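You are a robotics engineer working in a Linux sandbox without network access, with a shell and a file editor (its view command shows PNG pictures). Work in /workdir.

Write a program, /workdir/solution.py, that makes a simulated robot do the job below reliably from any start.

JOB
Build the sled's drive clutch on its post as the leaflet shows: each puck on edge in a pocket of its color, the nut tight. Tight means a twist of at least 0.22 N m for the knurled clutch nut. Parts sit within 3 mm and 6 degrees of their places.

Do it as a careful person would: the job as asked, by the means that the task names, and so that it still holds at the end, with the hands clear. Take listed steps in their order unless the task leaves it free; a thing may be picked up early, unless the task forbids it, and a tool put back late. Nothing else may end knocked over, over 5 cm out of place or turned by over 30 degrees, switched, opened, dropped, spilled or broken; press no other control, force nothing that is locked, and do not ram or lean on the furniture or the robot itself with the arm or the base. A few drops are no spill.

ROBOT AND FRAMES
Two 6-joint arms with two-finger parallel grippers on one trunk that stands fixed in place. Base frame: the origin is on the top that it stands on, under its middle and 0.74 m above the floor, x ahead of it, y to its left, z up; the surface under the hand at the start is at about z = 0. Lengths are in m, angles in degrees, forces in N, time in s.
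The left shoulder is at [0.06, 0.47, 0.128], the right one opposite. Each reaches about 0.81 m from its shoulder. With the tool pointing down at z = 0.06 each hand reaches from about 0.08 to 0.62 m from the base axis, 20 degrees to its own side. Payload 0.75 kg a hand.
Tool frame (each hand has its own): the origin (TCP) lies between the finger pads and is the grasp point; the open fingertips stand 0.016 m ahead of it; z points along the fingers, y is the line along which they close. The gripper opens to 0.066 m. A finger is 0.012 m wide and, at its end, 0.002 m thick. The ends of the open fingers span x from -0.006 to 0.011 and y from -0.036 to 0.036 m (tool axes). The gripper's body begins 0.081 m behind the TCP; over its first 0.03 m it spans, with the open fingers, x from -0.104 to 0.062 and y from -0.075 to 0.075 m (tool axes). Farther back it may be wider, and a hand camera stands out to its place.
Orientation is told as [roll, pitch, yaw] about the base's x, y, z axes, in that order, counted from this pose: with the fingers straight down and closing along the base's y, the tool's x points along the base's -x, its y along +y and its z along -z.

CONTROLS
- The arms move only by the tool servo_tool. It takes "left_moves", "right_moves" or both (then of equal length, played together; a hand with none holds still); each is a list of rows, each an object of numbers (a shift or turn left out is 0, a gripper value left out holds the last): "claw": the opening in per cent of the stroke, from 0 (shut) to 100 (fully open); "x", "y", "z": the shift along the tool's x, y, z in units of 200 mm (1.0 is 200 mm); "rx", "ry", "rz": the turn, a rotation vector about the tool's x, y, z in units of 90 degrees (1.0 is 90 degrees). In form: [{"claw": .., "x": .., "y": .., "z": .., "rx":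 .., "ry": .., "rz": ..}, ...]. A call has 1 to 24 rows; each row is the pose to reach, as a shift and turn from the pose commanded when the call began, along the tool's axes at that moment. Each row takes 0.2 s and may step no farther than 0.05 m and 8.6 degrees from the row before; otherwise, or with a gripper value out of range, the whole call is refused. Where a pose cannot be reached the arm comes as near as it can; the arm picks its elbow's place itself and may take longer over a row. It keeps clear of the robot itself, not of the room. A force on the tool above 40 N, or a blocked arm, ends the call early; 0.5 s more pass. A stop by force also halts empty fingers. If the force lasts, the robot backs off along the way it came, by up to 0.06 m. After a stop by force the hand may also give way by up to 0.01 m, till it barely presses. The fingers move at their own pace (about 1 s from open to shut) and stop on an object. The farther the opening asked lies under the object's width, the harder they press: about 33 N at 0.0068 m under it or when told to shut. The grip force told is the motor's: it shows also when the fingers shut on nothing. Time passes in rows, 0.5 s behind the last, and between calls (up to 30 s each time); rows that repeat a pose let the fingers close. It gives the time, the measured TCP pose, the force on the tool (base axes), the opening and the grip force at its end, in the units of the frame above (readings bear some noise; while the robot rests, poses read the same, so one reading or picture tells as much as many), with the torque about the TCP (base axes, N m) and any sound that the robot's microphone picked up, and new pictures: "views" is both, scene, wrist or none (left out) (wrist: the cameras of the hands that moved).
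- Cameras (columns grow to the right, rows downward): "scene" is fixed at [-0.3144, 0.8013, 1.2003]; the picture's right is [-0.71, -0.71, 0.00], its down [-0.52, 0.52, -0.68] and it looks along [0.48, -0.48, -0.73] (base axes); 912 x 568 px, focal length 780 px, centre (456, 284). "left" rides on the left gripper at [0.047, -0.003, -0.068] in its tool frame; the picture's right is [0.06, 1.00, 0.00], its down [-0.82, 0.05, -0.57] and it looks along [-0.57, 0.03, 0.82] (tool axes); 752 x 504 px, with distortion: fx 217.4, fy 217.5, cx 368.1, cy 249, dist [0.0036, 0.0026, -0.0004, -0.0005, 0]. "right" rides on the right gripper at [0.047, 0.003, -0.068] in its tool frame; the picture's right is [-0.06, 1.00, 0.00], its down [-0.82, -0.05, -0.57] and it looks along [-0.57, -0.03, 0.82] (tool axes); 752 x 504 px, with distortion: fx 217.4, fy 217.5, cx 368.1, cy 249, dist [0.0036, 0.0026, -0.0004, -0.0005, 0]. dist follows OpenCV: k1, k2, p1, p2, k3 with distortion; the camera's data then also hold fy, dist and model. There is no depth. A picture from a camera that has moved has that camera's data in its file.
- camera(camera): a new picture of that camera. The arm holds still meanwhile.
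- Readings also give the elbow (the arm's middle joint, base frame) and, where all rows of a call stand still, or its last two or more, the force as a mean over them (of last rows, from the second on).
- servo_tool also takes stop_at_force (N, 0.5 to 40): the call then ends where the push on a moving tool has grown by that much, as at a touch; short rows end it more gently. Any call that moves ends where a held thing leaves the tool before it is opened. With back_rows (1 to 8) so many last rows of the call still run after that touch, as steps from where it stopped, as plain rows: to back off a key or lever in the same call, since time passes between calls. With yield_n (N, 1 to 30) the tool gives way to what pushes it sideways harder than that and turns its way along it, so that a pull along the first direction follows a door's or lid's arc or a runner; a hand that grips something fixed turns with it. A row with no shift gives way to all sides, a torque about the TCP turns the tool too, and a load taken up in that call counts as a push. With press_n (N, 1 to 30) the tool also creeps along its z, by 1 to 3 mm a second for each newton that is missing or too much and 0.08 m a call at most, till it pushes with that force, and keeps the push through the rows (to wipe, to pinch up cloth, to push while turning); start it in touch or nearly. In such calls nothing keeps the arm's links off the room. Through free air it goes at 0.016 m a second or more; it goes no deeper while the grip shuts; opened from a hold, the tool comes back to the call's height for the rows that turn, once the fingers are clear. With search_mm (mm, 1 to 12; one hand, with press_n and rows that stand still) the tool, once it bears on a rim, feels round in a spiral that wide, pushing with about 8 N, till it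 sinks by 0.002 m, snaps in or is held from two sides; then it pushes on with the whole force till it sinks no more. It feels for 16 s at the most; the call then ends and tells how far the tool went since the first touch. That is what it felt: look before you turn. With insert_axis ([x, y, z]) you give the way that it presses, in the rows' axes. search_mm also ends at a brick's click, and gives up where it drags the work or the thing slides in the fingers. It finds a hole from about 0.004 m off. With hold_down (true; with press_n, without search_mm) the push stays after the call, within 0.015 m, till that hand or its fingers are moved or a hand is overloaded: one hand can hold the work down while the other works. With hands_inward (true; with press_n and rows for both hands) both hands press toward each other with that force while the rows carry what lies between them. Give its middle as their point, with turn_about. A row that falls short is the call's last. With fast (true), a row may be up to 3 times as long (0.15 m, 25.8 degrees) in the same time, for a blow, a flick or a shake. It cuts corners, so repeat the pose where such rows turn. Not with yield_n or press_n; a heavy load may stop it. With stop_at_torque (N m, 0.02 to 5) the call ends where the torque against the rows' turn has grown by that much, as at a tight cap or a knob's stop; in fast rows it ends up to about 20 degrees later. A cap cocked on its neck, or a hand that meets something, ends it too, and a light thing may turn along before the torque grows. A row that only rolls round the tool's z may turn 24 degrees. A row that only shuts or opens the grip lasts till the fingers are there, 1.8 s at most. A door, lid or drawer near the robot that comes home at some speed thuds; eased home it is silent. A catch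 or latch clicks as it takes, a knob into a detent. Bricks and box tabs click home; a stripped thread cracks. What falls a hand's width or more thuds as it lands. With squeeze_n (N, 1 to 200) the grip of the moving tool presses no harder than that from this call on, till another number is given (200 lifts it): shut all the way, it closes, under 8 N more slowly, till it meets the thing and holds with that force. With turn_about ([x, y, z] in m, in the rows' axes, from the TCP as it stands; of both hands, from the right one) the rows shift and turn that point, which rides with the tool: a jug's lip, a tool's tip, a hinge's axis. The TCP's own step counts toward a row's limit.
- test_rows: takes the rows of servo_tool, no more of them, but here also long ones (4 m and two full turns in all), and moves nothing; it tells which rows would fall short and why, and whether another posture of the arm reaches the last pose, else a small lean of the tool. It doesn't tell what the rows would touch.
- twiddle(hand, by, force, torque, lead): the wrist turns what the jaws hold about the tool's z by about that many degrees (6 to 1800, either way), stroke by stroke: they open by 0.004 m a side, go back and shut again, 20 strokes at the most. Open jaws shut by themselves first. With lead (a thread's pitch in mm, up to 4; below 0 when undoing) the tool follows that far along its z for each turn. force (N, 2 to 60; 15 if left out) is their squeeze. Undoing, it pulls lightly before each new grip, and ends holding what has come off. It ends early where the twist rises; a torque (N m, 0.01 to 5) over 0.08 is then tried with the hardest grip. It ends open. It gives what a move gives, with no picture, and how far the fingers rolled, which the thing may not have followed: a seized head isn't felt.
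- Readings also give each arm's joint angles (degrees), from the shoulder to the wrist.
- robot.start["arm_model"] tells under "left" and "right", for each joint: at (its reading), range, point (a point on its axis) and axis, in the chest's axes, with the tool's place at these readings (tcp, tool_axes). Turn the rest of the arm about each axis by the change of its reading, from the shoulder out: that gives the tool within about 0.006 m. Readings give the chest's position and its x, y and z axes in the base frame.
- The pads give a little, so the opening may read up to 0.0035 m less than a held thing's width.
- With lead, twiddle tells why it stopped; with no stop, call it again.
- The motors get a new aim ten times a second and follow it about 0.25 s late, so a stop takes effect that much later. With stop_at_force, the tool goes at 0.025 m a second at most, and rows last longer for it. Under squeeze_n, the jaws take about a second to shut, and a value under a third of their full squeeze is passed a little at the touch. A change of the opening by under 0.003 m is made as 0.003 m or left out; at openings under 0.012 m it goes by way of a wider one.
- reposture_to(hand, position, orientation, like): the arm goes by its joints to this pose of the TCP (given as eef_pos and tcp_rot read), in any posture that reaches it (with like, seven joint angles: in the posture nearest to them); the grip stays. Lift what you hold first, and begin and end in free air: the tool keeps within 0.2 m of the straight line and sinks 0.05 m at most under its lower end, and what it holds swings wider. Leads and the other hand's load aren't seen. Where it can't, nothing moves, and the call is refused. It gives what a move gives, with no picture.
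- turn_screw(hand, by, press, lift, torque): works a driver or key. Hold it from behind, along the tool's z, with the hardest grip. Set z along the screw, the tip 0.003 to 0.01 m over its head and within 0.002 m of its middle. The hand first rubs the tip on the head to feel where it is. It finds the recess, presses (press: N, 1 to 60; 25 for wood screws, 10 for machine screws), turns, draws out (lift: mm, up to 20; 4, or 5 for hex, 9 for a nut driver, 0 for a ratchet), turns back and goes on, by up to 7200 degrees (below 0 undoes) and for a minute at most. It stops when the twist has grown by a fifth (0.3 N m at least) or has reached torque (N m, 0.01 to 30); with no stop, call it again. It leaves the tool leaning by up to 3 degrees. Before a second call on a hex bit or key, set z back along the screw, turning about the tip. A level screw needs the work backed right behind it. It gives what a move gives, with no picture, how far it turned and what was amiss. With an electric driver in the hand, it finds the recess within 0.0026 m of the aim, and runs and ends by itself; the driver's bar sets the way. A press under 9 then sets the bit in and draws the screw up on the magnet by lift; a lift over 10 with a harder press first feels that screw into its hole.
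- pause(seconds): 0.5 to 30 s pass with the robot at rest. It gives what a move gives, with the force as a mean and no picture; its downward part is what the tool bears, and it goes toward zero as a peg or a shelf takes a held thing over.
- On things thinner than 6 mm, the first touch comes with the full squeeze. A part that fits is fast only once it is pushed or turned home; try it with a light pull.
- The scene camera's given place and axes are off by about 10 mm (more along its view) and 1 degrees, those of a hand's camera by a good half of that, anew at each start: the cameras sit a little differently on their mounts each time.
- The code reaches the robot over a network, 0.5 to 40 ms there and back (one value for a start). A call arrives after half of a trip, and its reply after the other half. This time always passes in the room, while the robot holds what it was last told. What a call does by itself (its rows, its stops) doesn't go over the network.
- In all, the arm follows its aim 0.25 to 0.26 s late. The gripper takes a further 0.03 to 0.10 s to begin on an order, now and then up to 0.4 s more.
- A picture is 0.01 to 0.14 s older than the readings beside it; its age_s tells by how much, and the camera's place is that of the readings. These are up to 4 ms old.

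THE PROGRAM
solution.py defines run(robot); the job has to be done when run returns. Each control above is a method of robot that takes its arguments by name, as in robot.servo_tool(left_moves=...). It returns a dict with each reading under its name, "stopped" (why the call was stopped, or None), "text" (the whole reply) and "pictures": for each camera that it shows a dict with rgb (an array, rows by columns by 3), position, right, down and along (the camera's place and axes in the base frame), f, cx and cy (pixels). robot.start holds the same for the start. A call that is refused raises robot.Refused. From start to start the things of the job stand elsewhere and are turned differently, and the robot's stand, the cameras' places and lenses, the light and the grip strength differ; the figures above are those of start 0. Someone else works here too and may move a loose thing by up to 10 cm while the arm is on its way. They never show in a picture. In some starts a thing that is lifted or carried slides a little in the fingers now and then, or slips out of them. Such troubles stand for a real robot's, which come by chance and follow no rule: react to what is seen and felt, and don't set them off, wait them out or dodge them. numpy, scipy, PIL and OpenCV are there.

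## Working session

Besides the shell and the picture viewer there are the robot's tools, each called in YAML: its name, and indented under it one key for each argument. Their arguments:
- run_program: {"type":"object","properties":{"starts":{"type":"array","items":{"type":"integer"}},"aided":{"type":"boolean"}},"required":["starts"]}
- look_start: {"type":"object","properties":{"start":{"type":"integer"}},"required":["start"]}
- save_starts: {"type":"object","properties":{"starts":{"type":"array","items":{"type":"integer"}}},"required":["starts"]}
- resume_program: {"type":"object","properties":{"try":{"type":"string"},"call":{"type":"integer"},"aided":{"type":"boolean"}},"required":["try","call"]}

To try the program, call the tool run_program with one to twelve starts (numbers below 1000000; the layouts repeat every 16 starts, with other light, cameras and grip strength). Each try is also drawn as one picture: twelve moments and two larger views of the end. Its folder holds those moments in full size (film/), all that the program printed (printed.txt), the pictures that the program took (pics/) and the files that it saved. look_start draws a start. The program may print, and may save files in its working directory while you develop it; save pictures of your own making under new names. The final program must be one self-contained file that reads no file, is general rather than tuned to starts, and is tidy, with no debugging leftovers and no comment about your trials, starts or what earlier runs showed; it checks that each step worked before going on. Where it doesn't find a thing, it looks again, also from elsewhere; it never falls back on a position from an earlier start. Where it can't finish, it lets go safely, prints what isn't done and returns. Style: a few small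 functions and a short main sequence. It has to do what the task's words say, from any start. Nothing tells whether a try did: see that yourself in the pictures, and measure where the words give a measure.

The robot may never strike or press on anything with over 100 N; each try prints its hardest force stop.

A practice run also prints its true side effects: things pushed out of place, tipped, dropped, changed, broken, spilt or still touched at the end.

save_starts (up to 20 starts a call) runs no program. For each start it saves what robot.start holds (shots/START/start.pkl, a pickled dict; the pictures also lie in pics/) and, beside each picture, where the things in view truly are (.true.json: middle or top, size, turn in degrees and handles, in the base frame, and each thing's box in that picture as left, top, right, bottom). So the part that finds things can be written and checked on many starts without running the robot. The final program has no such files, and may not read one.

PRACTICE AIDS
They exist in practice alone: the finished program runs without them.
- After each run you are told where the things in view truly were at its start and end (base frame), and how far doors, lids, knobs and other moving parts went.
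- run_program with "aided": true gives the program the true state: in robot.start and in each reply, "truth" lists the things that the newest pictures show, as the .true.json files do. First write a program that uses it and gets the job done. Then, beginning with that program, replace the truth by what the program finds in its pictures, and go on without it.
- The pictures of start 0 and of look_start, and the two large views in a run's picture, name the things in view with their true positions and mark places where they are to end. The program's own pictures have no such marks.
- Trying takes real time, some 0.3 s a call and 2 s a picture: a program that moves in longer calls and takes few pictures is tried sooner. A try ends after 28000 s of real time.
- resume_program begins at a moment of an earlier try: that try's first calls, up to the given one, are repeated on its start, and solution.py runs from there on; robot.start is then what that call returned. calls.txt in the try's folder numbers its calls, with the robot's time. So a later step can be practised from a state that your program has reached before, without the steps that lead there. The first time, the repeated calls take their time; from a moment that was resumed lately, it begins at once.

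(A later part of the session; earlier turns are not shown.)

View /workdir/v/sc0.png

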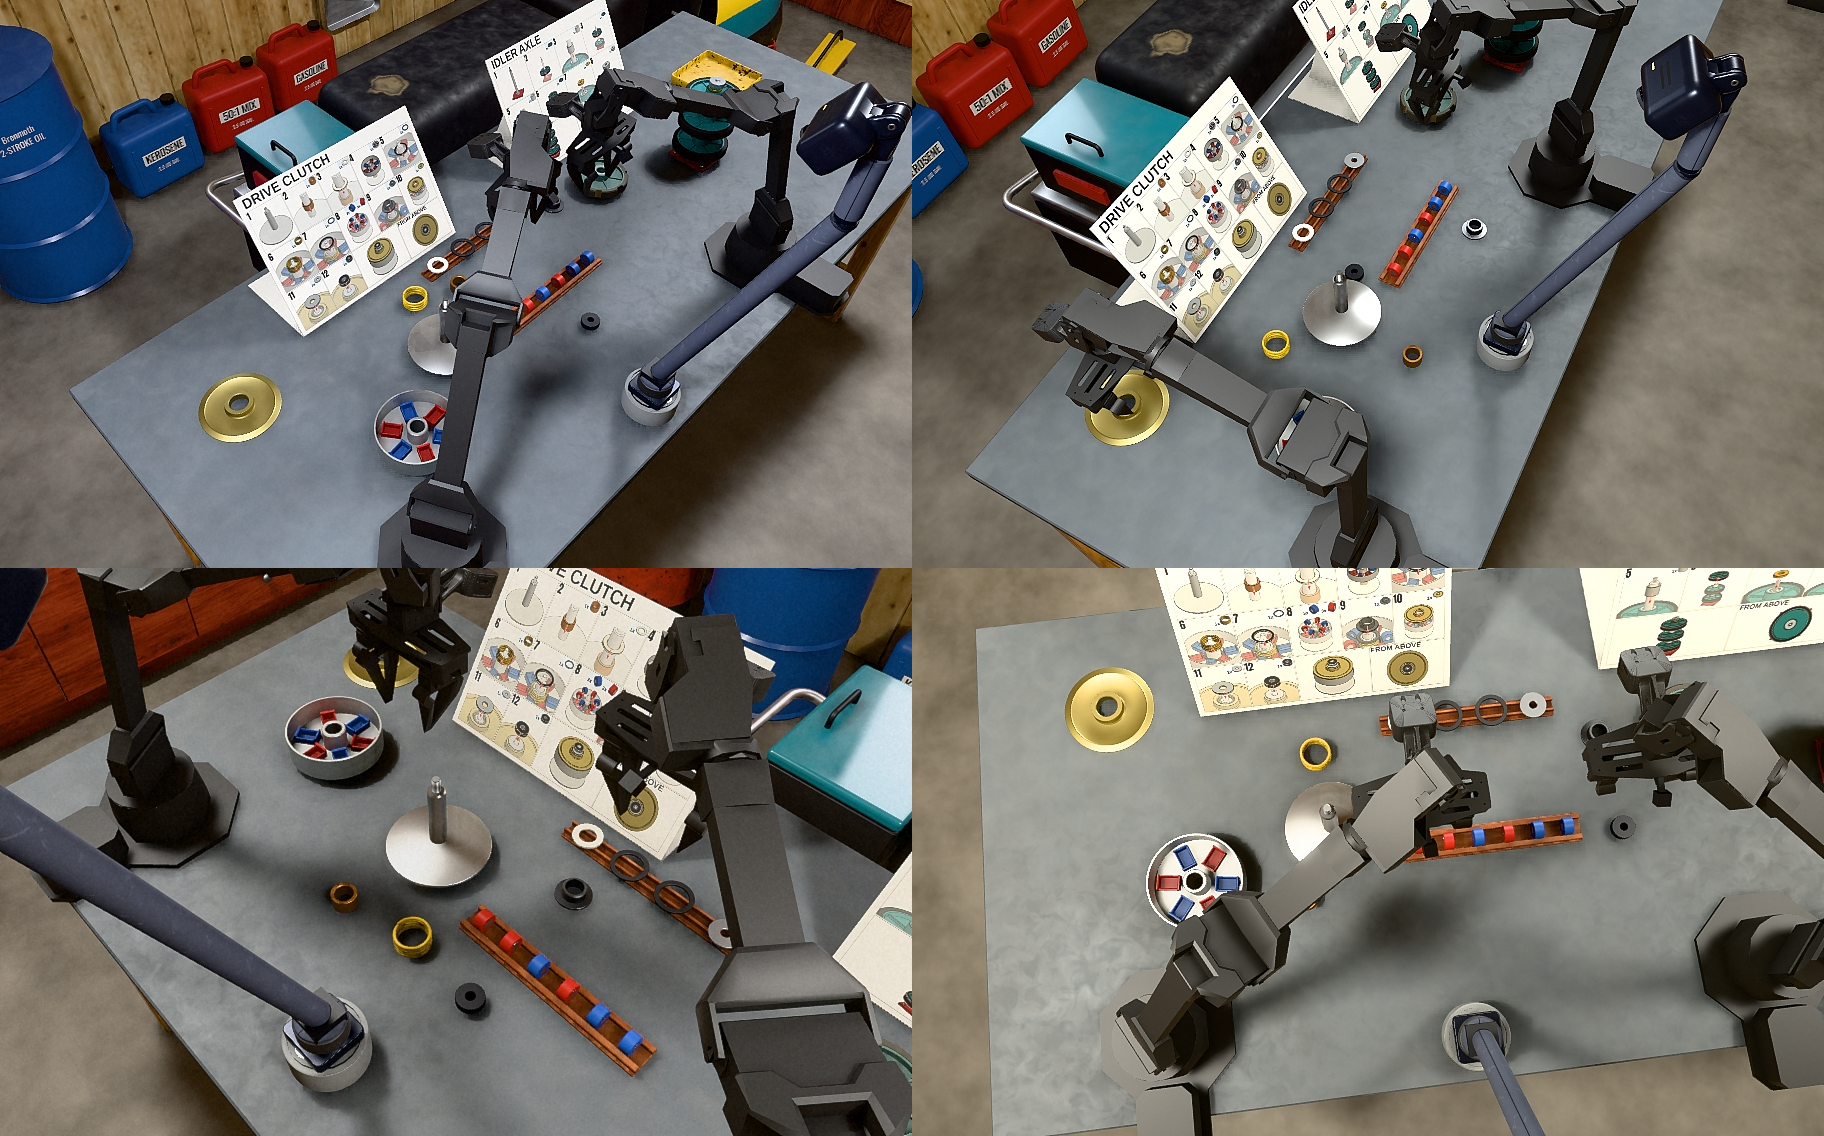

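View /workdir/v/sc1.png

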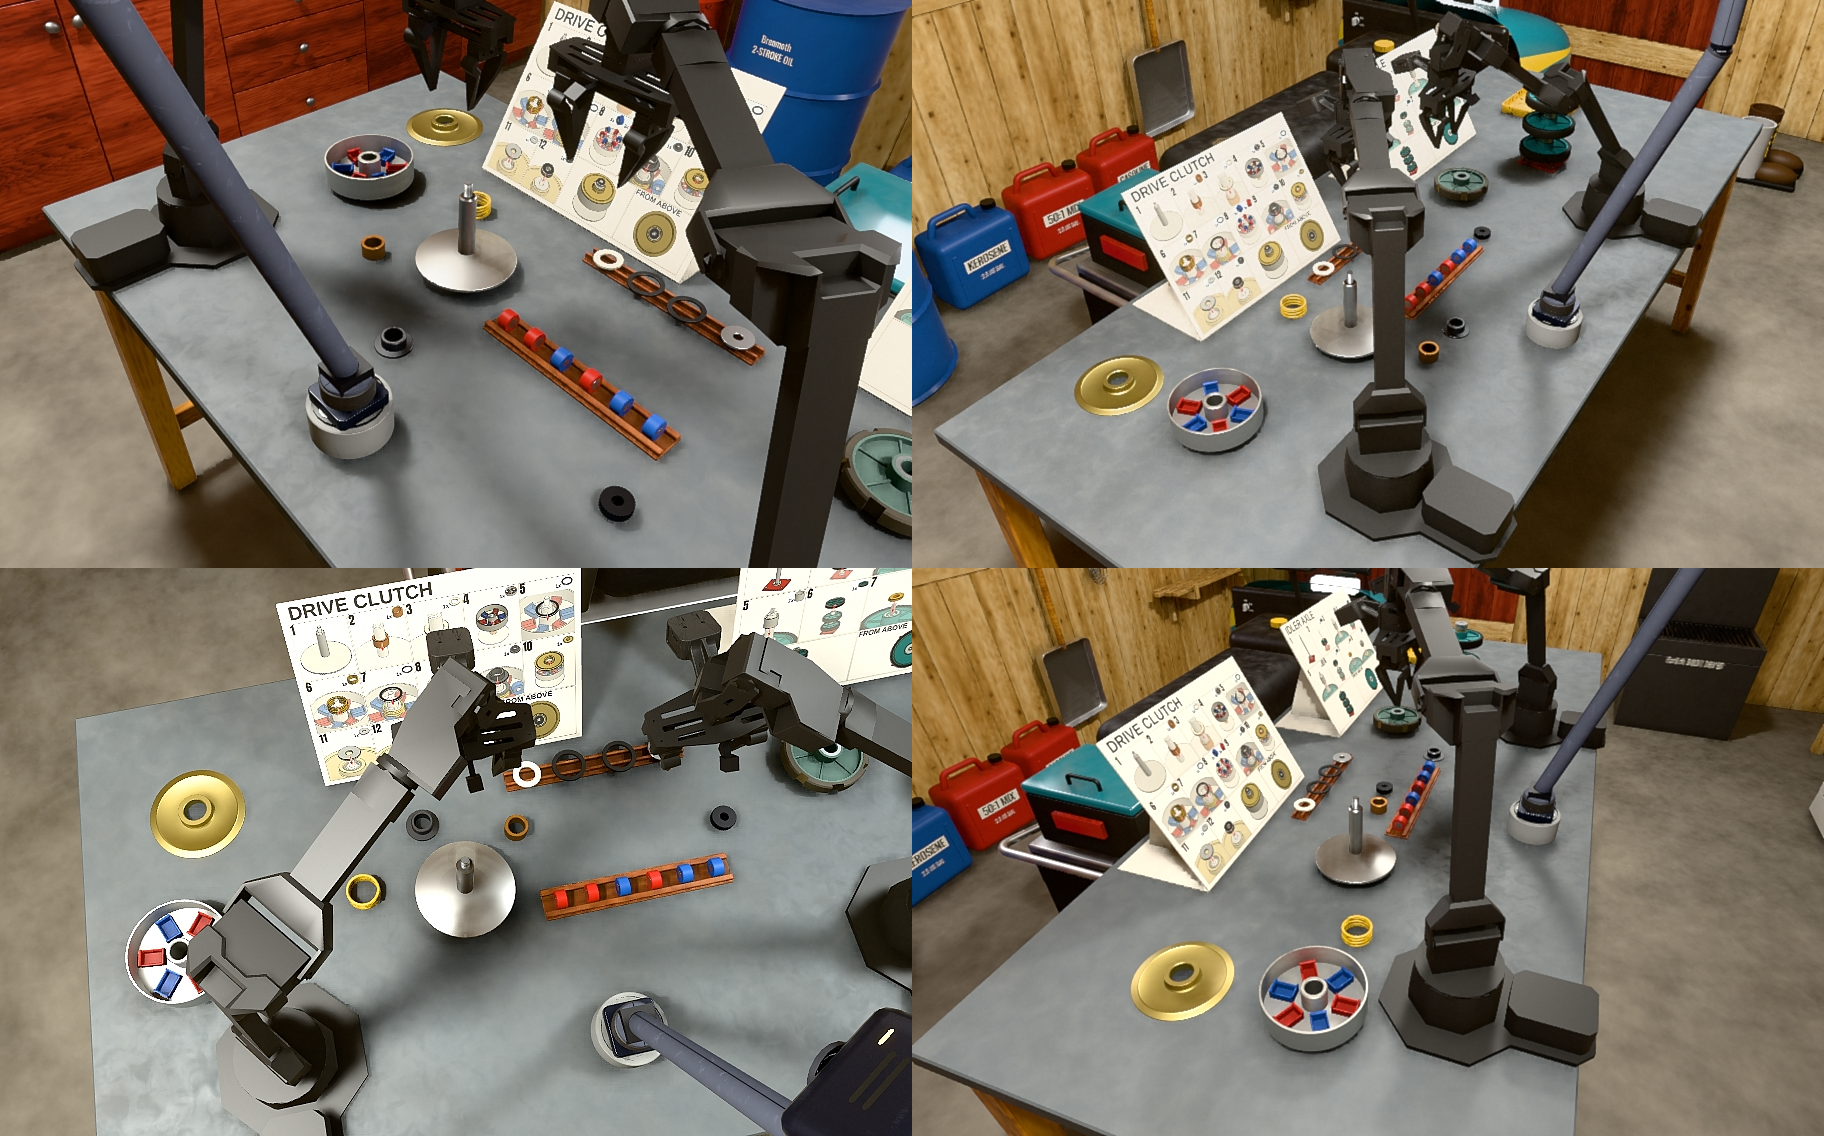

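View /workdir/v/sc2.png

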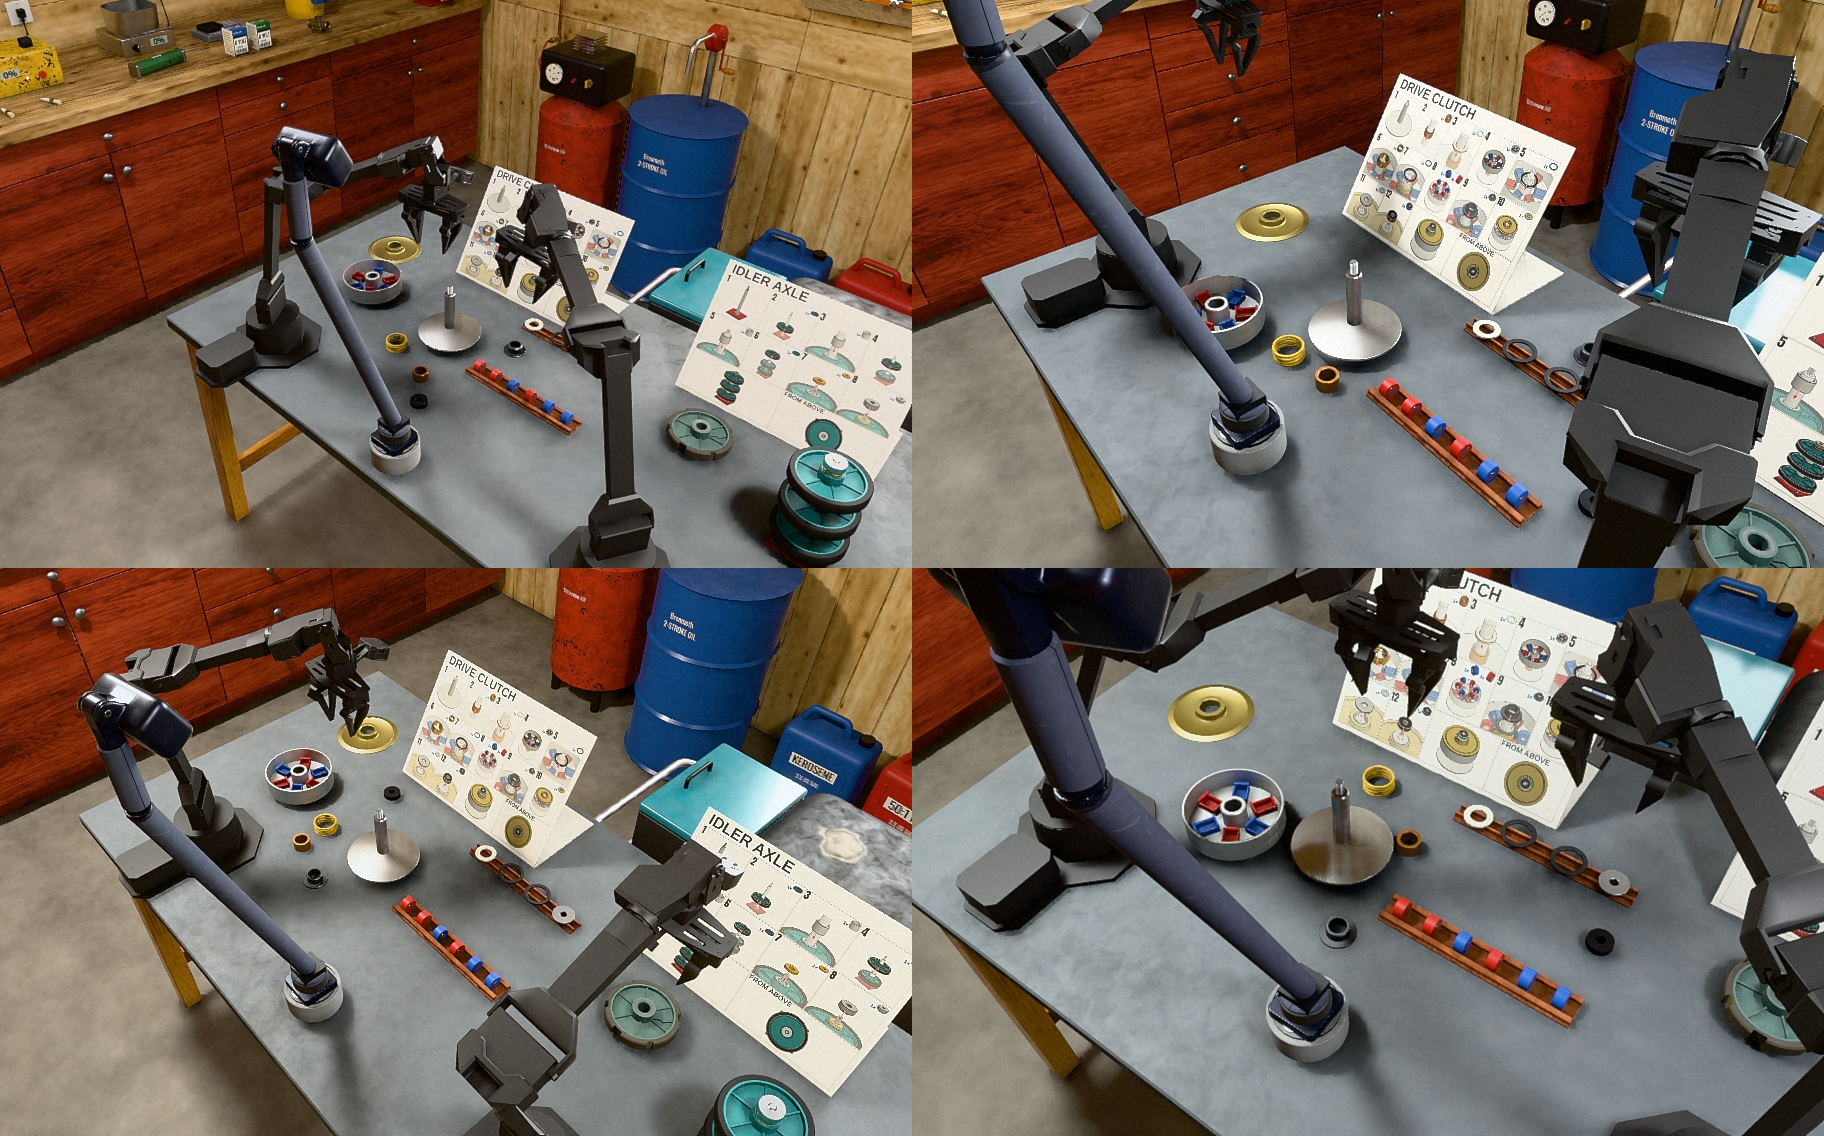

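View /workdir/v/sc3.png

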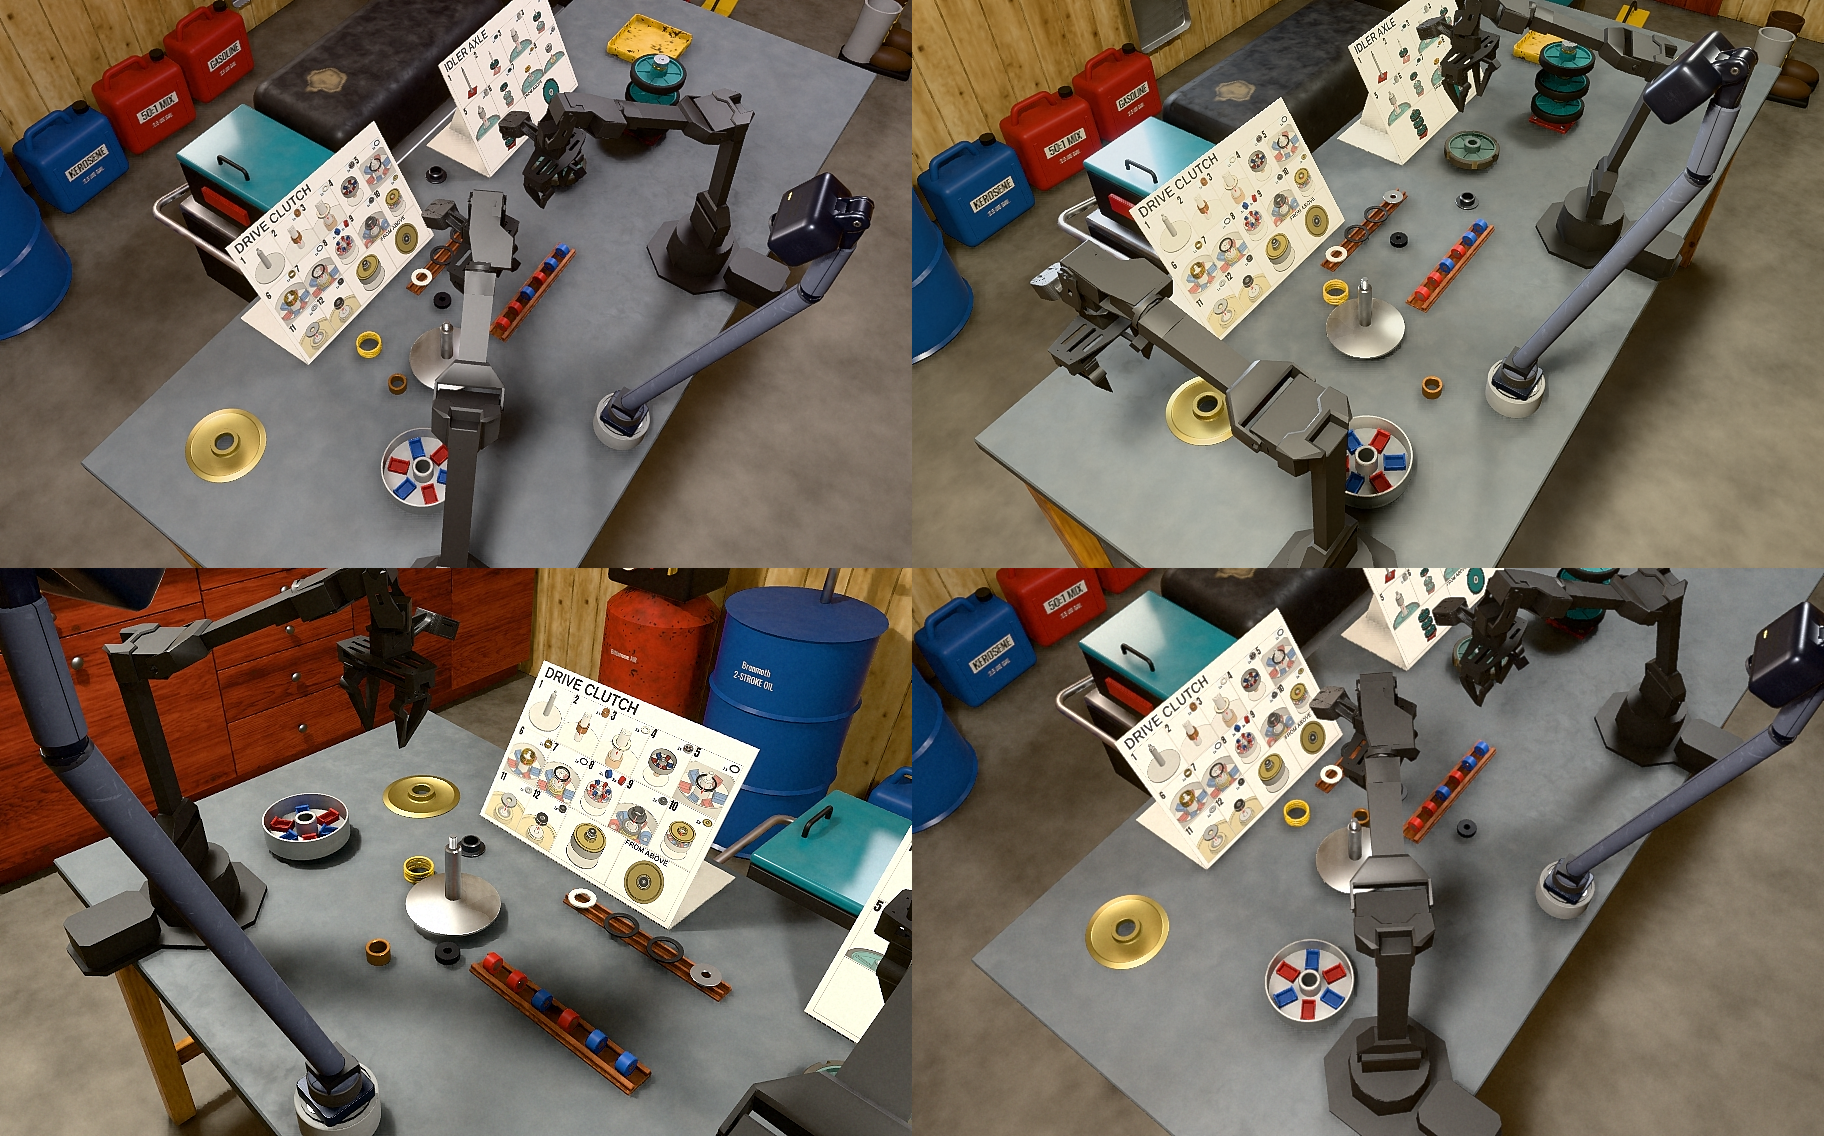

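```bash
cd /workdir; cat > dev/base0.py <<'E'
import numpy as np, pickle, time
from scipy.spatial.transform import Rotation as Rot
R0=np.diag([-1.,1,-1])
def rpy(r,p,y): return Rot.from_euler('xyz',[r,p,y],degrees=True).as_matrix()@R0
class Arm:
    def __init__(s,robot,h):
        s.robot=robot;s.h=h;s.read(robot.start)
    def read(s,r):
        s.r=r;s.p=np.array(r[s.h+'_eef_pos']);s.R=rpy(*r[s.h+'_tcp_rot'])
    def move(s,p,R=None,claw=None,step=0.04,hold=1,**kw):
        R=s.R if R is None else R
        d=s.R.T@(np.array(p)-s.p); w=Rot.from_matrix(s.R.T@R).as_rotvec(degrees=True)
        n=int(max(1,np.ceil(np.linalg.norm(d)/step),np.ceil(np.linalg.norm(w)/8)))
        rows=[]
        for i in list(range(1,n+1))+[n]*hold:
            f=i/n
            row=dict(zip(['x','y','z','rx','ry','rz'],map(float,np.r_[d*f/0.2,w*f/90])))
            if claw is not None: row['claw']=claw
            rows.append(row)
        r=s.robot.servo_tool(**{s.h+'_moves':rows},**kw); s.read(r)
        print(s.h,'t',r['time'],'to',np.round(p,4),'got',s.p,r[s.h+'_tcp_rot'],'F',r[s.h+'_contact_force'],r['stopped'])
        return r
E
cat dev/base0.py > solution.py; cat >> solution.py <<'E'
def run(robot):
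    L=Arm(robot,'left');Rr=Arm(robot,'right')
    print(robot.start.keys())
    log=[]
    def shot(a):
        r=robot.camera(camera=a.h); log.append(r); return r
    for y in (0.30,0.20,0.10):
        r=L.move([0.50,y,0.30],rpy(0,-25,0)); shot(L)
    print(r['text'])
    for y in (0.10,0.20,0.30):
        L.move([0.49,y,0.20],rpy(0,-25,0)); shot(L)
    for y in (0.30,0.20,0.10):
        L.move([0.47,y,0.13],rpy(0,-25,0)); r=shot(L)
    print(r['text']); print(r.keys()); print(r.get('truth'))
    L.move([0.40,0.2,0.3],rpy(0,0,0))
    pickle.dump(log,open('log.pkl','wb'))
E
```

```text
(no output)
```

run_program:
  starts: [10]
  aided: true

```text
start 10: the program ran to its end; ended at 14 s after 19 calls; force stops 0; side effects: none; picture: runs/003_start10/film.png
truly, at the start (base frame, m): bronze bushing middle [0.198, 0.333, 0.011], turned -23.0 degrees; white thrust washer middle [0.465, 0.045, 0.016], turned -90.0 degrees; sliding sheave middle [0.305, 0.494, 0.026], turned -166.0 degrees; black spring seat middle [0.465, -0.03, 0.016], turned -90.0 degrees; black spring seat middle [0.465, -0.105, 0.016], turned -90.0 degrees; yellow clutch spring middle [0.267, 0.343, 0.012], turned -87.0 degrees; red clutch puck middle [0.255, 0.045, 0.019], turned -180.0 degrees; blue clutch puck middle [0.255, -0.051, 0.019], turned -180.0 degrees; red clutch puck middle [0.255, -0.003, 0.019], turned -180.0 degrees; blue clutch puck middle [0.255, -0.147, 0.019], turned -180.0 degrees; red clutch puck middle [0.255, -0.099, 0.019], turned -180.0 degrees; blue clutch puck middle [0.255, -0.195, 0.019], turned -180.0 degrees; stepped steel collar middle [0.164, 0.236, 0.009], turned -19.0 degrees; clutch cover middle [0.535, 0.545, 0.008], turned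 -180.0 degrees; steel clutch washer middle [0.465, -0.175, 0.016], turned -90.0 degrees; knurled clutch nut middle [0.439, 0.327, 0.008], turned 165.0 degrees
truly, at the end (base frame, m): bronze bushing middle [0.198, 0.333, 0.011], turned -23.0 degrees; white thrust washer middle [0.465, 0.045, 0.016], turned -90.0 degrees; sliding sheave middle [0.305, 0.494, 0.026], turned -166.0 degrees; black spring seat middle [0.465, -0.03, 0.016], turned -90.0 degrees; black spring seat middle [0.465, -0.105, 0.016], turned -90.0 degrees; yellow clutch spring middle [0.267, 0.343, 0.012], turned -87.0 degrees; red clutch puck middle [0.255, 0.045, 0.019], turned -180.0 degrees; blue clutch puck middle [0.255, -0.051, 0.019], turned -180.0 degrees; red clutch puck middle [0.255, -0.003, 0.019], turned -180.0 degrees; blue clutch puck middle [0.255, -0.147, 0.019], turned -180.0 degrees; red clutch puck middle [0.255, -0.099, 0.019], turned -180.0 degrees; blue clutch puck middle [0.255, -0.195, 0.019], turned -180.0 degrees; stepped steel collar middle [0.164, 0.236, 0.009], turned -19.0 degrees; clutch cover middle [0.535, 0.545, 0.008], turned -180.0 degrees; steel clutch washer middle [0.465, -0.175, 0.016], turned -90.0 degrees; knurled clutch nut middle [0.439, 0.327, 0.008], turned 165.0 degrees
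es'])
[{'name': 'bronze bushing', 'centre': [0.198, 0.333, 0.011], 'size': [0.036, 0.036, 0.022], 'yaw': -23.0, 'tilt': 0, 'foot_top_z': [0.0, 0.022]}, {'name': 'white thrust washer', 'centre': [0.465, 0.045, 0.016], 'size': [0.044, 0.044, 0.004], 'yaw': -90.0, 'tilt': 0, 'foot_top_z': [0.014, 0.018]}, {'name': 'sliding sheave', 'centre': [0.305, 0.494, 0.026], 'size': [0.15, 0.15, 0.052], 'yaw': -166.0, 'tilt': 0, 'foot_top_z': [0.0, 0.052]}, {'name': 'black spring seat', 'centre': [0.465, -0.03, 0.016], 'size': [0.054, 0.054, 0.004], 'yaw': -90.0, 'tilt': 0, 'foot_top_z': [0.014, 0.018]}, {'name': 'black spring seat', 'centre': [0.465, -0.105, 0.016], 'size': [0.054, 0.054, 0.004], 'yaw': -90.0, 'tilt': 0, 'foot_top_z': [0.014, 0.018]}, {'name': 'yellow clutch spring', 'centre': [0.267, 0.343, 0.012], 'size': [0.051, 0.051, 0.024], 'yaw': -87.0, 'tilt': 0, 'foot_top_z': [0.0, 0.024]}, {'name': 'red clutch puck', 'centre': [0.255, 0.045, 0.019], 'size': [0.028, 0.028, 0.016], 'yaw': -180.0, 'tilt': 90, 'foot_top_z': [0.005, 0.033]}, {'name': 'blue clutch puck', 'centre': [0.255, -0.051, 0.019], 'size': [0.028, 0.028, 0.016], 'yaw': -180.0, 'tilt': 90, 'foot_top_z': [0.005, 0.033]}, {'name': 'red clutch puck', 'centre': [0.255, -0.003, 0.019], 'size': [0.028, 0.028, 0.016], 'yaw': -180.0, 'tilt': 90, 'foot_top_z': [0.005, 0.033]}, {'name': 'blue clutch puck', 'centre': [0.255, -0.147, 0.019], 'size': [0.028, 0.028, 0.016], 'yaw': -180.0, 'tilt': 90, 'foot_top_z': [0.005, 0.033]}, {'name': 'red clutch puck', 'centre': [0.255, -0.099, 0.019], 'size': [0.028, 0.028, 0.016], 'yaw': -180.0, 'tilt': 90, 'foot_top_z': [0.005, 0.033]}, {'name': 'blue clutch puck', 'centre': [0.255, -0.195, 0.019], 'size': [0.028, 0.028, 0.016], 'yaw': -180.0, 'tilt': 90, 'foot_top_z': [0.005, 0.033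]}, {'name': 'stepped steel collar', 'centre': [0.164, 0.236, 0.009], 'size': [0.052, 0.052, 0.018], 'yaw': -19.0, 'tilt': 0, 'foot_top_z': [0.0, 0.019]}, {'name': 'clutch cover', 'centre': [0.535, 0.545, 0.008], 'size': [0.15, 0.15, 0.016], 'yaw': -180.0, 'tilt': 0, 'foot_top_z': [0.0, 0.016]}, {'name': 'steel clutch washer', 'centre': [0.465, -0.175, 0.016], 'size': [0.044, 0.044, 0.004], 'yaw': -90.0, 'tilt': 0, 'foot_top_z': [0.014, 0.018]}, {'name': 'knurled clutch nut', 'centre': [0.439, 0.327, 0.008], 'size': [0.038, 0.038, 0.016], 'yaw': 165.0, 'tilt': 0, 'foot_top_z': [0.0, 0.016]}]
left t 14.2 to [0.4 0.2 0.3] got [0.4037 0.1981 0.2827] [0.9, 1.5, 0.0] F [-1.1, 0.0, -4.3] None
```

```bash
cd /workdir; ls runs/003_start10 runs/003_start10/*/; cut -c1-220 runs/003_start10/printed.txt; cat runs/003_start10/calls.txt | cut -c1-200 | head; python3 -c "
import cv2,glob,numpy as np
fs=sorted(glob.glob('runs/003_start10/pics/*left.png'));print(fs)
ims=[cv2.imread(f)[::-1,::-1] for f in fs[-9:]]
cv2.imwrite('v/a.png',np.vstack([np.hstack([ims[i] for i in (1,4)]),np.hstack([ims[i] for i in (6,8)])]))
"
```

```text
runs/003_start10:
calls.txt
film
film.png
log.pkl
pics
printed.txt
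solution.py

runs/003_start10/film/:
00_0s.png
01_0s.png
02_6s.png
03_6s.png
04_6s.png
05_6s.png
06_11s.png
07_11s.png
08_11s.png
09_11s.png
10_14s.png
11_14s.png

runs/003_start10/pics/:
000_left.json
000_left.png
000_right.json
000_right.png
000_scene.json
000_scene.png
002_left.json
002_left.png
004_left.json
004_left.png
006_left.json
006_left.png
009_left.json
009_left.png
011_left.json
011_left.png
013_left.json
013_left.png
015_left.json
015_left.png
018_left.json
018_left.png
020_left.json
020_left.png
dict_keys(['stopped', 'text', 'time', 'left_eef_pos', 'left_tcp_rot', 'left_contact_force', 'left_wrist_torque', 'left_opening', 'left_grasp_force', 'left_joint angles', 'left_elbow', 'right_eef_pos', 'right_tcp_rot', 'r
left t 1.8 to [0.5 0.3 0.3] got [0.4958 0.2983 0.2997] [-0.2, -24.2, 0.0] F [-5.9, 3.4, -3.3] None
left t 3.2 to [0.5 0.2 0.3] got [0.5032 0.2021 0.2996] [0.1, -25.5, 0.0] F [-7.2, 6.1, -5.3] None
left t 4.4 to [0.5 0.1 0.3] got [0.5039 0.1325 0.3018] [0.0, -25.7, -0.1] F [0.5, 0.3, 1.4] None
time: 4.4
left_eef_pos: [0.5039, 0.1325, 0.3018]
left_tcp_rot: [0.0, -25.7, -0.1]
left_contact_force: [0.5, 0.3, 1.4]
left_wrist_torque: [-0.02, 0.09, 0.01]
left_opening: 0.066
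left_grasp_force: 0.0
left_joint angles: [43.4, 40.8, 0.0, 15.8, -17.8, 103.5, 36.0]
left_elbow: [0.2349, 0.3048, 0.3158]
left hand out of reach, approached as far as the arm can: row 3 (row 3: the arm is stretched; short by 0.035 m and 0.0 degrees)
right_eef_pos: [0.3007, -0.4698, 0.3262]
right_tcp_rot: [-0.1, 0.3, -0.1]
right_contact_force: [0.1, -0.2, -0.1]
right_wrist_torque: [0.01, 0.03, -0.01]
right_opening: 0.066
right_grasp_force: 0.2
right_joint angles: [0.1, -19.2, 0.0, 90.7, -0.1, 108.8, 0.1]
right_elbow: [0.017, -0.4701, 0.4309]
left joints allow a turn about the tool's z of: [210.0, -140.0]
chest position: [-0.0, 0.0001, 0.1279]
chest axes: [[1.0, 0.0, 0.0], [0.0, 1.0, 0.0], [0.0, 0.0, 1.0]]
left t 5.8 to [0.49 0.1  0.2 ] got [0.4886 0.1006 0.1843] [1.6, -23.2, -0.4] F [-1.5, 0.9, -1.6] None
left t 7.2 to [0.49 0.2  0.2 ] got [0.4909 0.1984 0.1989] [-0.4, -25.2, 0.3] F [5.3, -6.0, 1.7] None
left t 8.5 to [0.49 0.3  0.2 ] got [0.4919 0.303  0.2007] [-0.7, -25.2, 0.1] F [6.8, -3.0, 2.5] None
left t 9.6 to [0.47 0.3  0.13] got [0.4691 0.2984 0.1364] [-0.3, -25.5, 0.1] F [4.6, -1.6, 0.5] None
left t 11.0 to [0.47 0.2  0.13] got [0.4693 0.2058 0.1335] [-0.1, -25.8, -0.1] F [-5.0, 4.4, -1.6] None
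left t 12.3 to [0.47 0.1  0.13] got [0.4713 0.0955 0.1319] [0.4, -25.0, 0.0] F [-5.6, 6.5, -0.8] None
taken
dict_keys(['stopped', 'text', 'taken', 'truth', 'pictures'])
[{'name': 'bronze bushing', 'centre': [0.198, 0.333, 0.011], 'size': [0.036, 0.036, 0.022], 'yaw': -23.0, 'tilt': 0, 'foot_top_z': [0.0, 0.022]}, {'name': 'white thrust washer', 'centre': [0.465, 0.045, 0.016], 'size': [
left t 14.2 to [0.4 0.2 0.3] got [0.4037 0.1981 0.2827] [0.9, 1.5, 0.0] F [-1.1, 0.0, -4.3] None
1 1.8 s servo_tool
2 1.8 s camera
3 3.2 s servo_tool
4 3.2 s camera
5 4.4 s servo_tool
6 4.4 s camera
7 5.8 s servo_tool
8 5.8 s camera
9 7.2 s servo_tool
10 7.2 s camera
['runs/003_start10/pics/000_left.png', 'runs/003_start10/pics/002_left.png', 'runs/003_start10/pics/004_left.png', 'runs/003_start10/pics/006_left.png', 'runs/003_start10/pics/009_left.png', 'runs/003_start10/pics/011_left.png', 'runs/003_start10/pics/013_left.png', 'runs/003_start10/pics/015_left.png', 'runs/003_start10/pics/018_left.png', 'runs/003_start10/pics/020_left.png']
```

View /workdir/v/a.png

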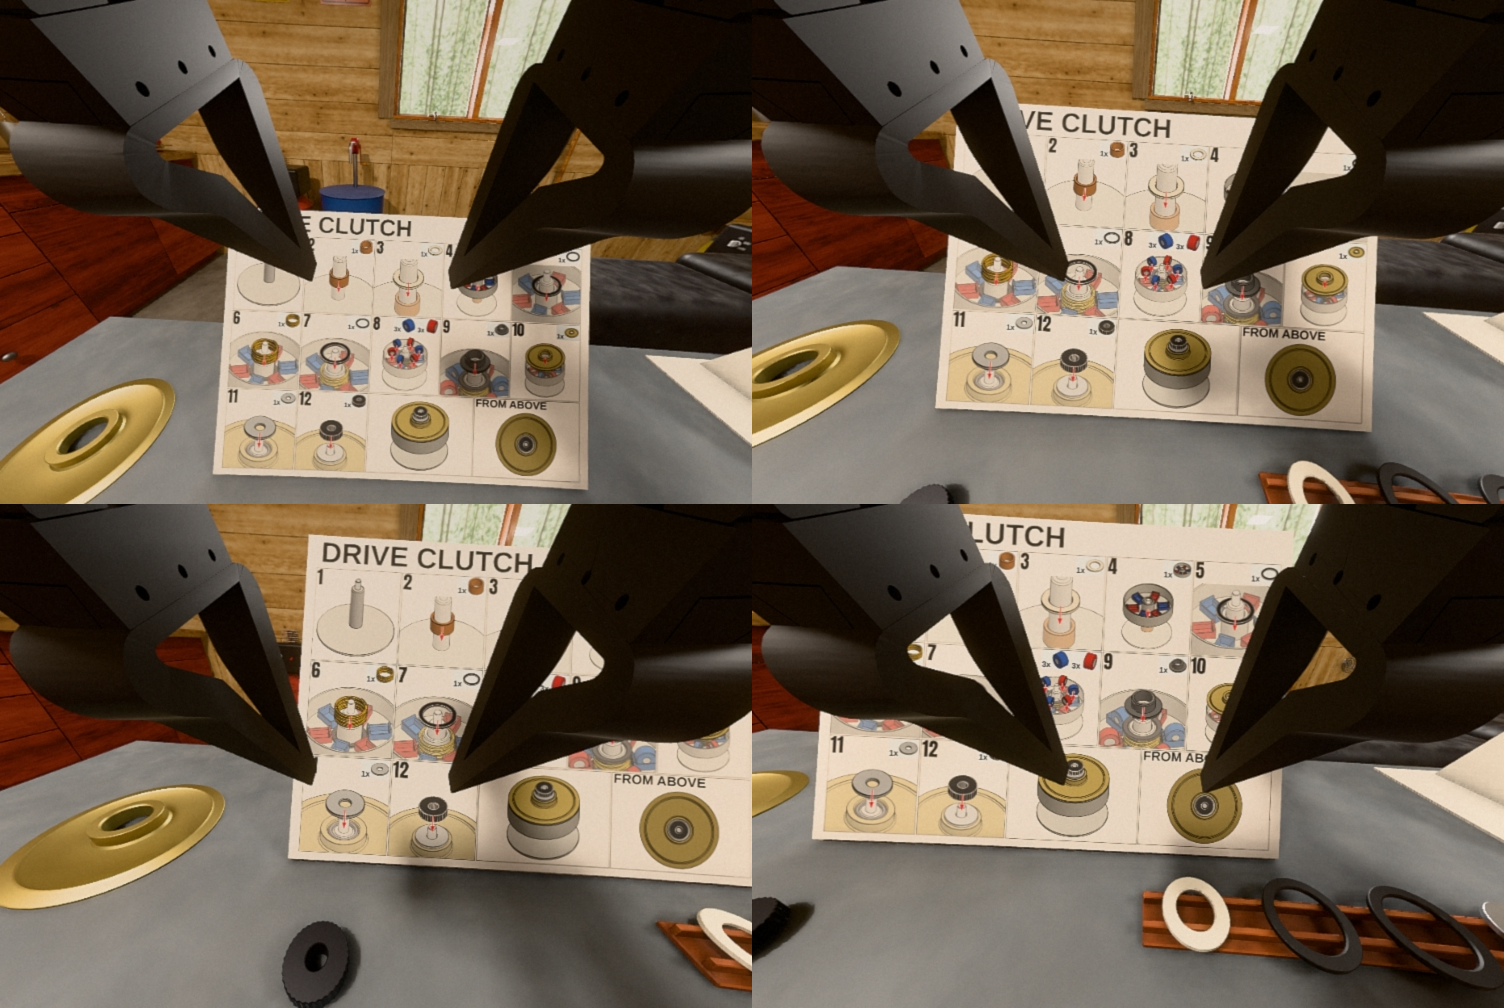

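```bash
cd /workdir; python3 -c "
import cv2,glob,numpy as np
fs=sorted(glob.glob('runs/003_start10/pics/*left.png'))
ims=[cv2.imread(f)[::-1,::-1] for f in fs[-9:]]
z=lambda im,x,y:cv2.resize(im[y:y+330,x:x+270],None,fx=2.6,fy=2.6,interpolation=cv2.INTER_CUBIC)
cv2.imwrite('v/a.png',np.hstack([z(ims[6],270,40),z(ims[7],270,40),z(ims[8],270,40)]))
"
```

```text
(no output)
```

View /workdir/v/a.png

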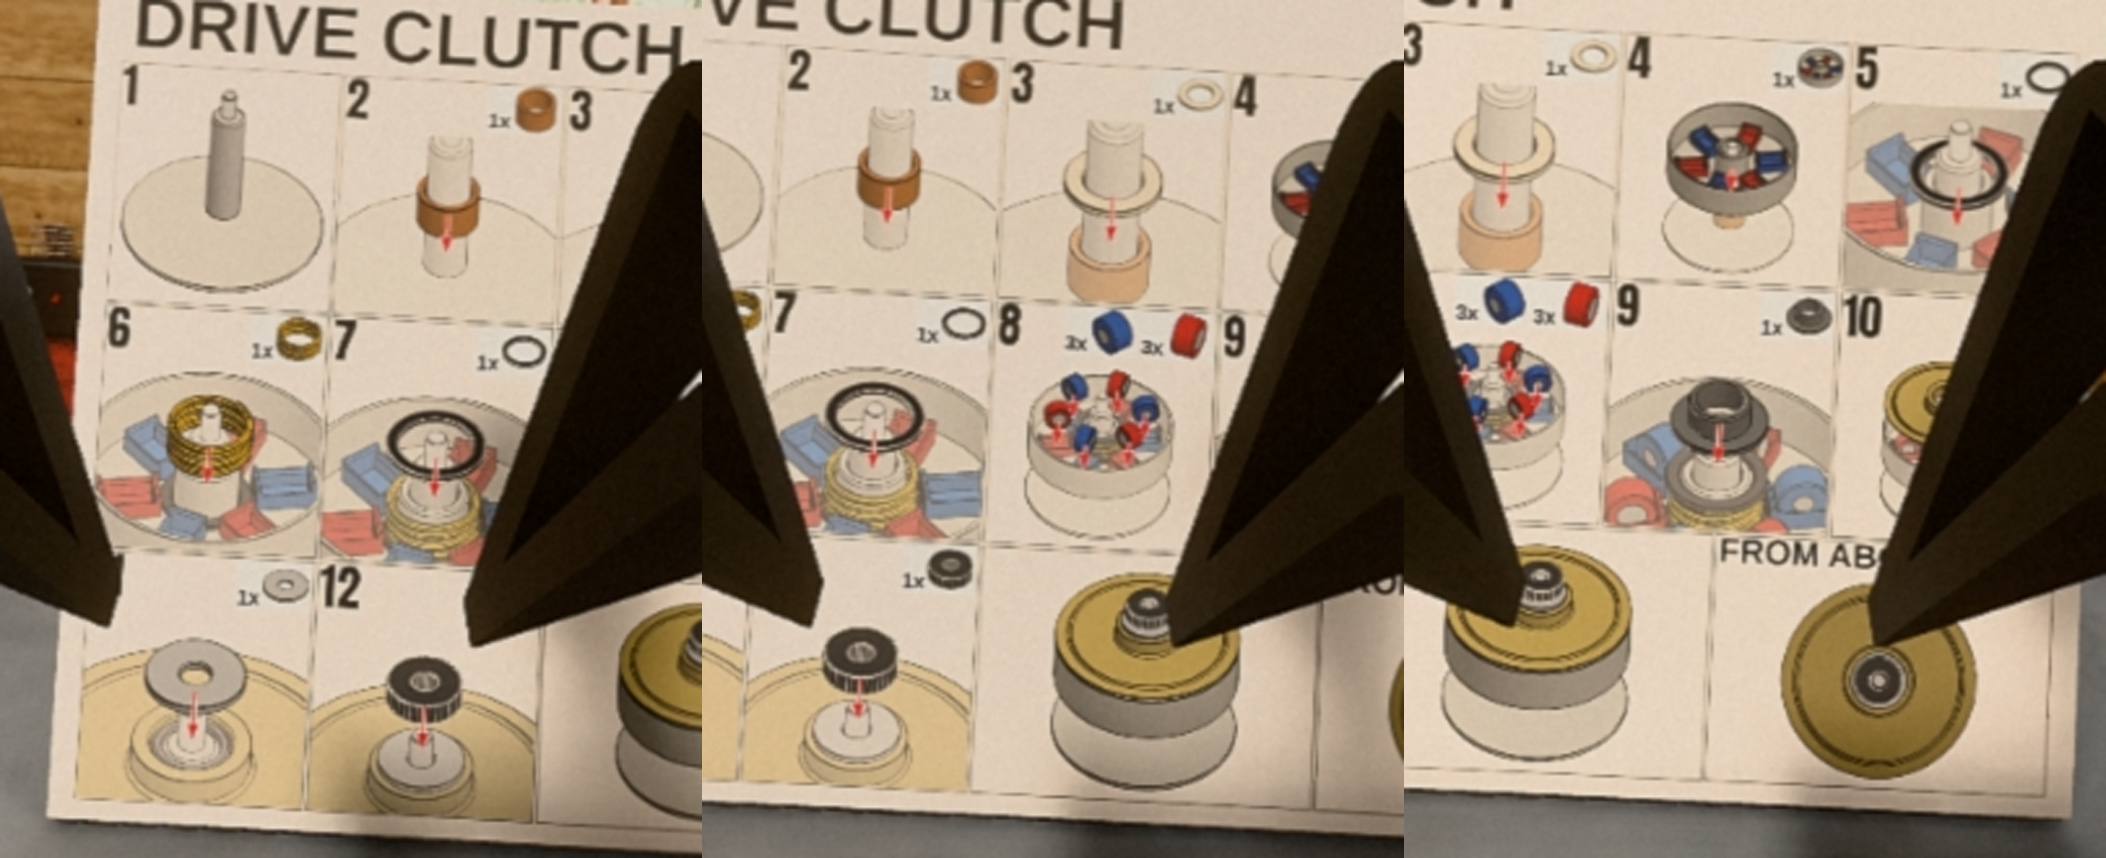

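```bash
cd /workdir
python3 -c "
import pickle
log=pickle.load(open('runs/003_start10/log.pkl','rb'))
r=log[0]
print({k:(v if k!='rgb' else 0) for k,v in r['pictures']['left'].items()})
print(r['text'],r['taken'])
"
cat dev/base0.py > solution.py; cat >> solution.py <<'E'
def run(robot):
    L=Arm(robot,'left');Rr=Arm(robot,'right')
    log=[]
    T={}
    for t in robot.start['truth']: T.setdefault(t['name'],np.array(t['centre']))
    def shot(a,tag):
        r=robot.camera(camera=a.h); log.append((tag,a.r,r)); return r
    def go(a,p,R,tag):
        a.move(p,R); a.move(p,R); shot(a,tag)
    P=np.array([0.30,0.175,0])
    go(L,P+[0,0,0.25],rpy(0,0,0),'post')
    go(L,P+[0,0,0.17],rpy(0,0,0),'post')
    go(L,P+[-0.03,0,0.17],rpy(0,-25,0),'post')
    go(L,P+[-0.03,0,0.17],rpy(0,25,0),'post')
    go(L,P+[0,0,0.2],rpy(0,0,0),'post')
    for n,h in [('stepped steel collar',0.02),('bronze bushing',0.022),('yellow clutch spring',0.024),('sliding sheave',0.052),('clutch cover',0.016),('knurled clutch nut',0.016)]:
        c=T[n].copy();c[2]=h
        L.move(c+[0,0,0.13],rpy(0,0,0))
        go(L,c+[0,0,0.10],rpy(0,0,0),n)
        go(L,c+[0,0,0.04],rpy(0,0,0),n)
        if n in('sliding sheave','stepped steel collar','clutch cover'):
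            go(L,c+[0,0,0.06],rpy(0,25,0),n)
        L.move(c+[0,0,0.14],rpy(0,0,0))
    L.move([0.40,0.2,0.22],rpy(0,0,0))
    L.move([0.42,0.05,0.2],rpy(0,0,0))
    go(L,[0.46,0.045,0.07],rpy(0,-15,-45),'white')
    go(L,[0.46,-0.02,0.07],rpy(0,-25,-45),'seat')
    L.move([0.3,0.0,0.2],rpy(0,0,0))
    go(L,[0.255,0.0,0.10],rpy(0,0,0),'pucks')
    go(L,[0.255,0.0,0.06],rpy(0,0,-90),'pucks')
    L.move([0.3,0.0,0.25],rpy(0,0,0))
    L.move([0.3,0.4,0.25],rpy(0,0,0))
    Rr.move([0.44,-0.175,0.2],rpy(0,0,0))
    go(Rr,[0.465,-0.175,0.06],rpy(0,0,30),'steel')
    Rr.move([0.44,-0.175,0.2],rpy(0,0,0))
    pickle.dump(log,open('log.pkl','wb'))
E
```

```text
{'position': array([0.4253, 0.2951, 0.342 ]), 'right': array([-0.0544,  0.9981, -0.0293]), 'down': array([0.5098, 0.053 , 0.8587]), 'along': array([ 0.8586,  0.0318, -0.5117]), 'f': 217.4, 'cx': 368.1, 'cy': 249.0, 'fy': 217.5, 'dist': array([ 0.0036,  0.0026, -0.0004, -0.0005,  0.    ]), 'model': 'radial', 'age_s': 0.104, 'rgb': 0}
taken 
```

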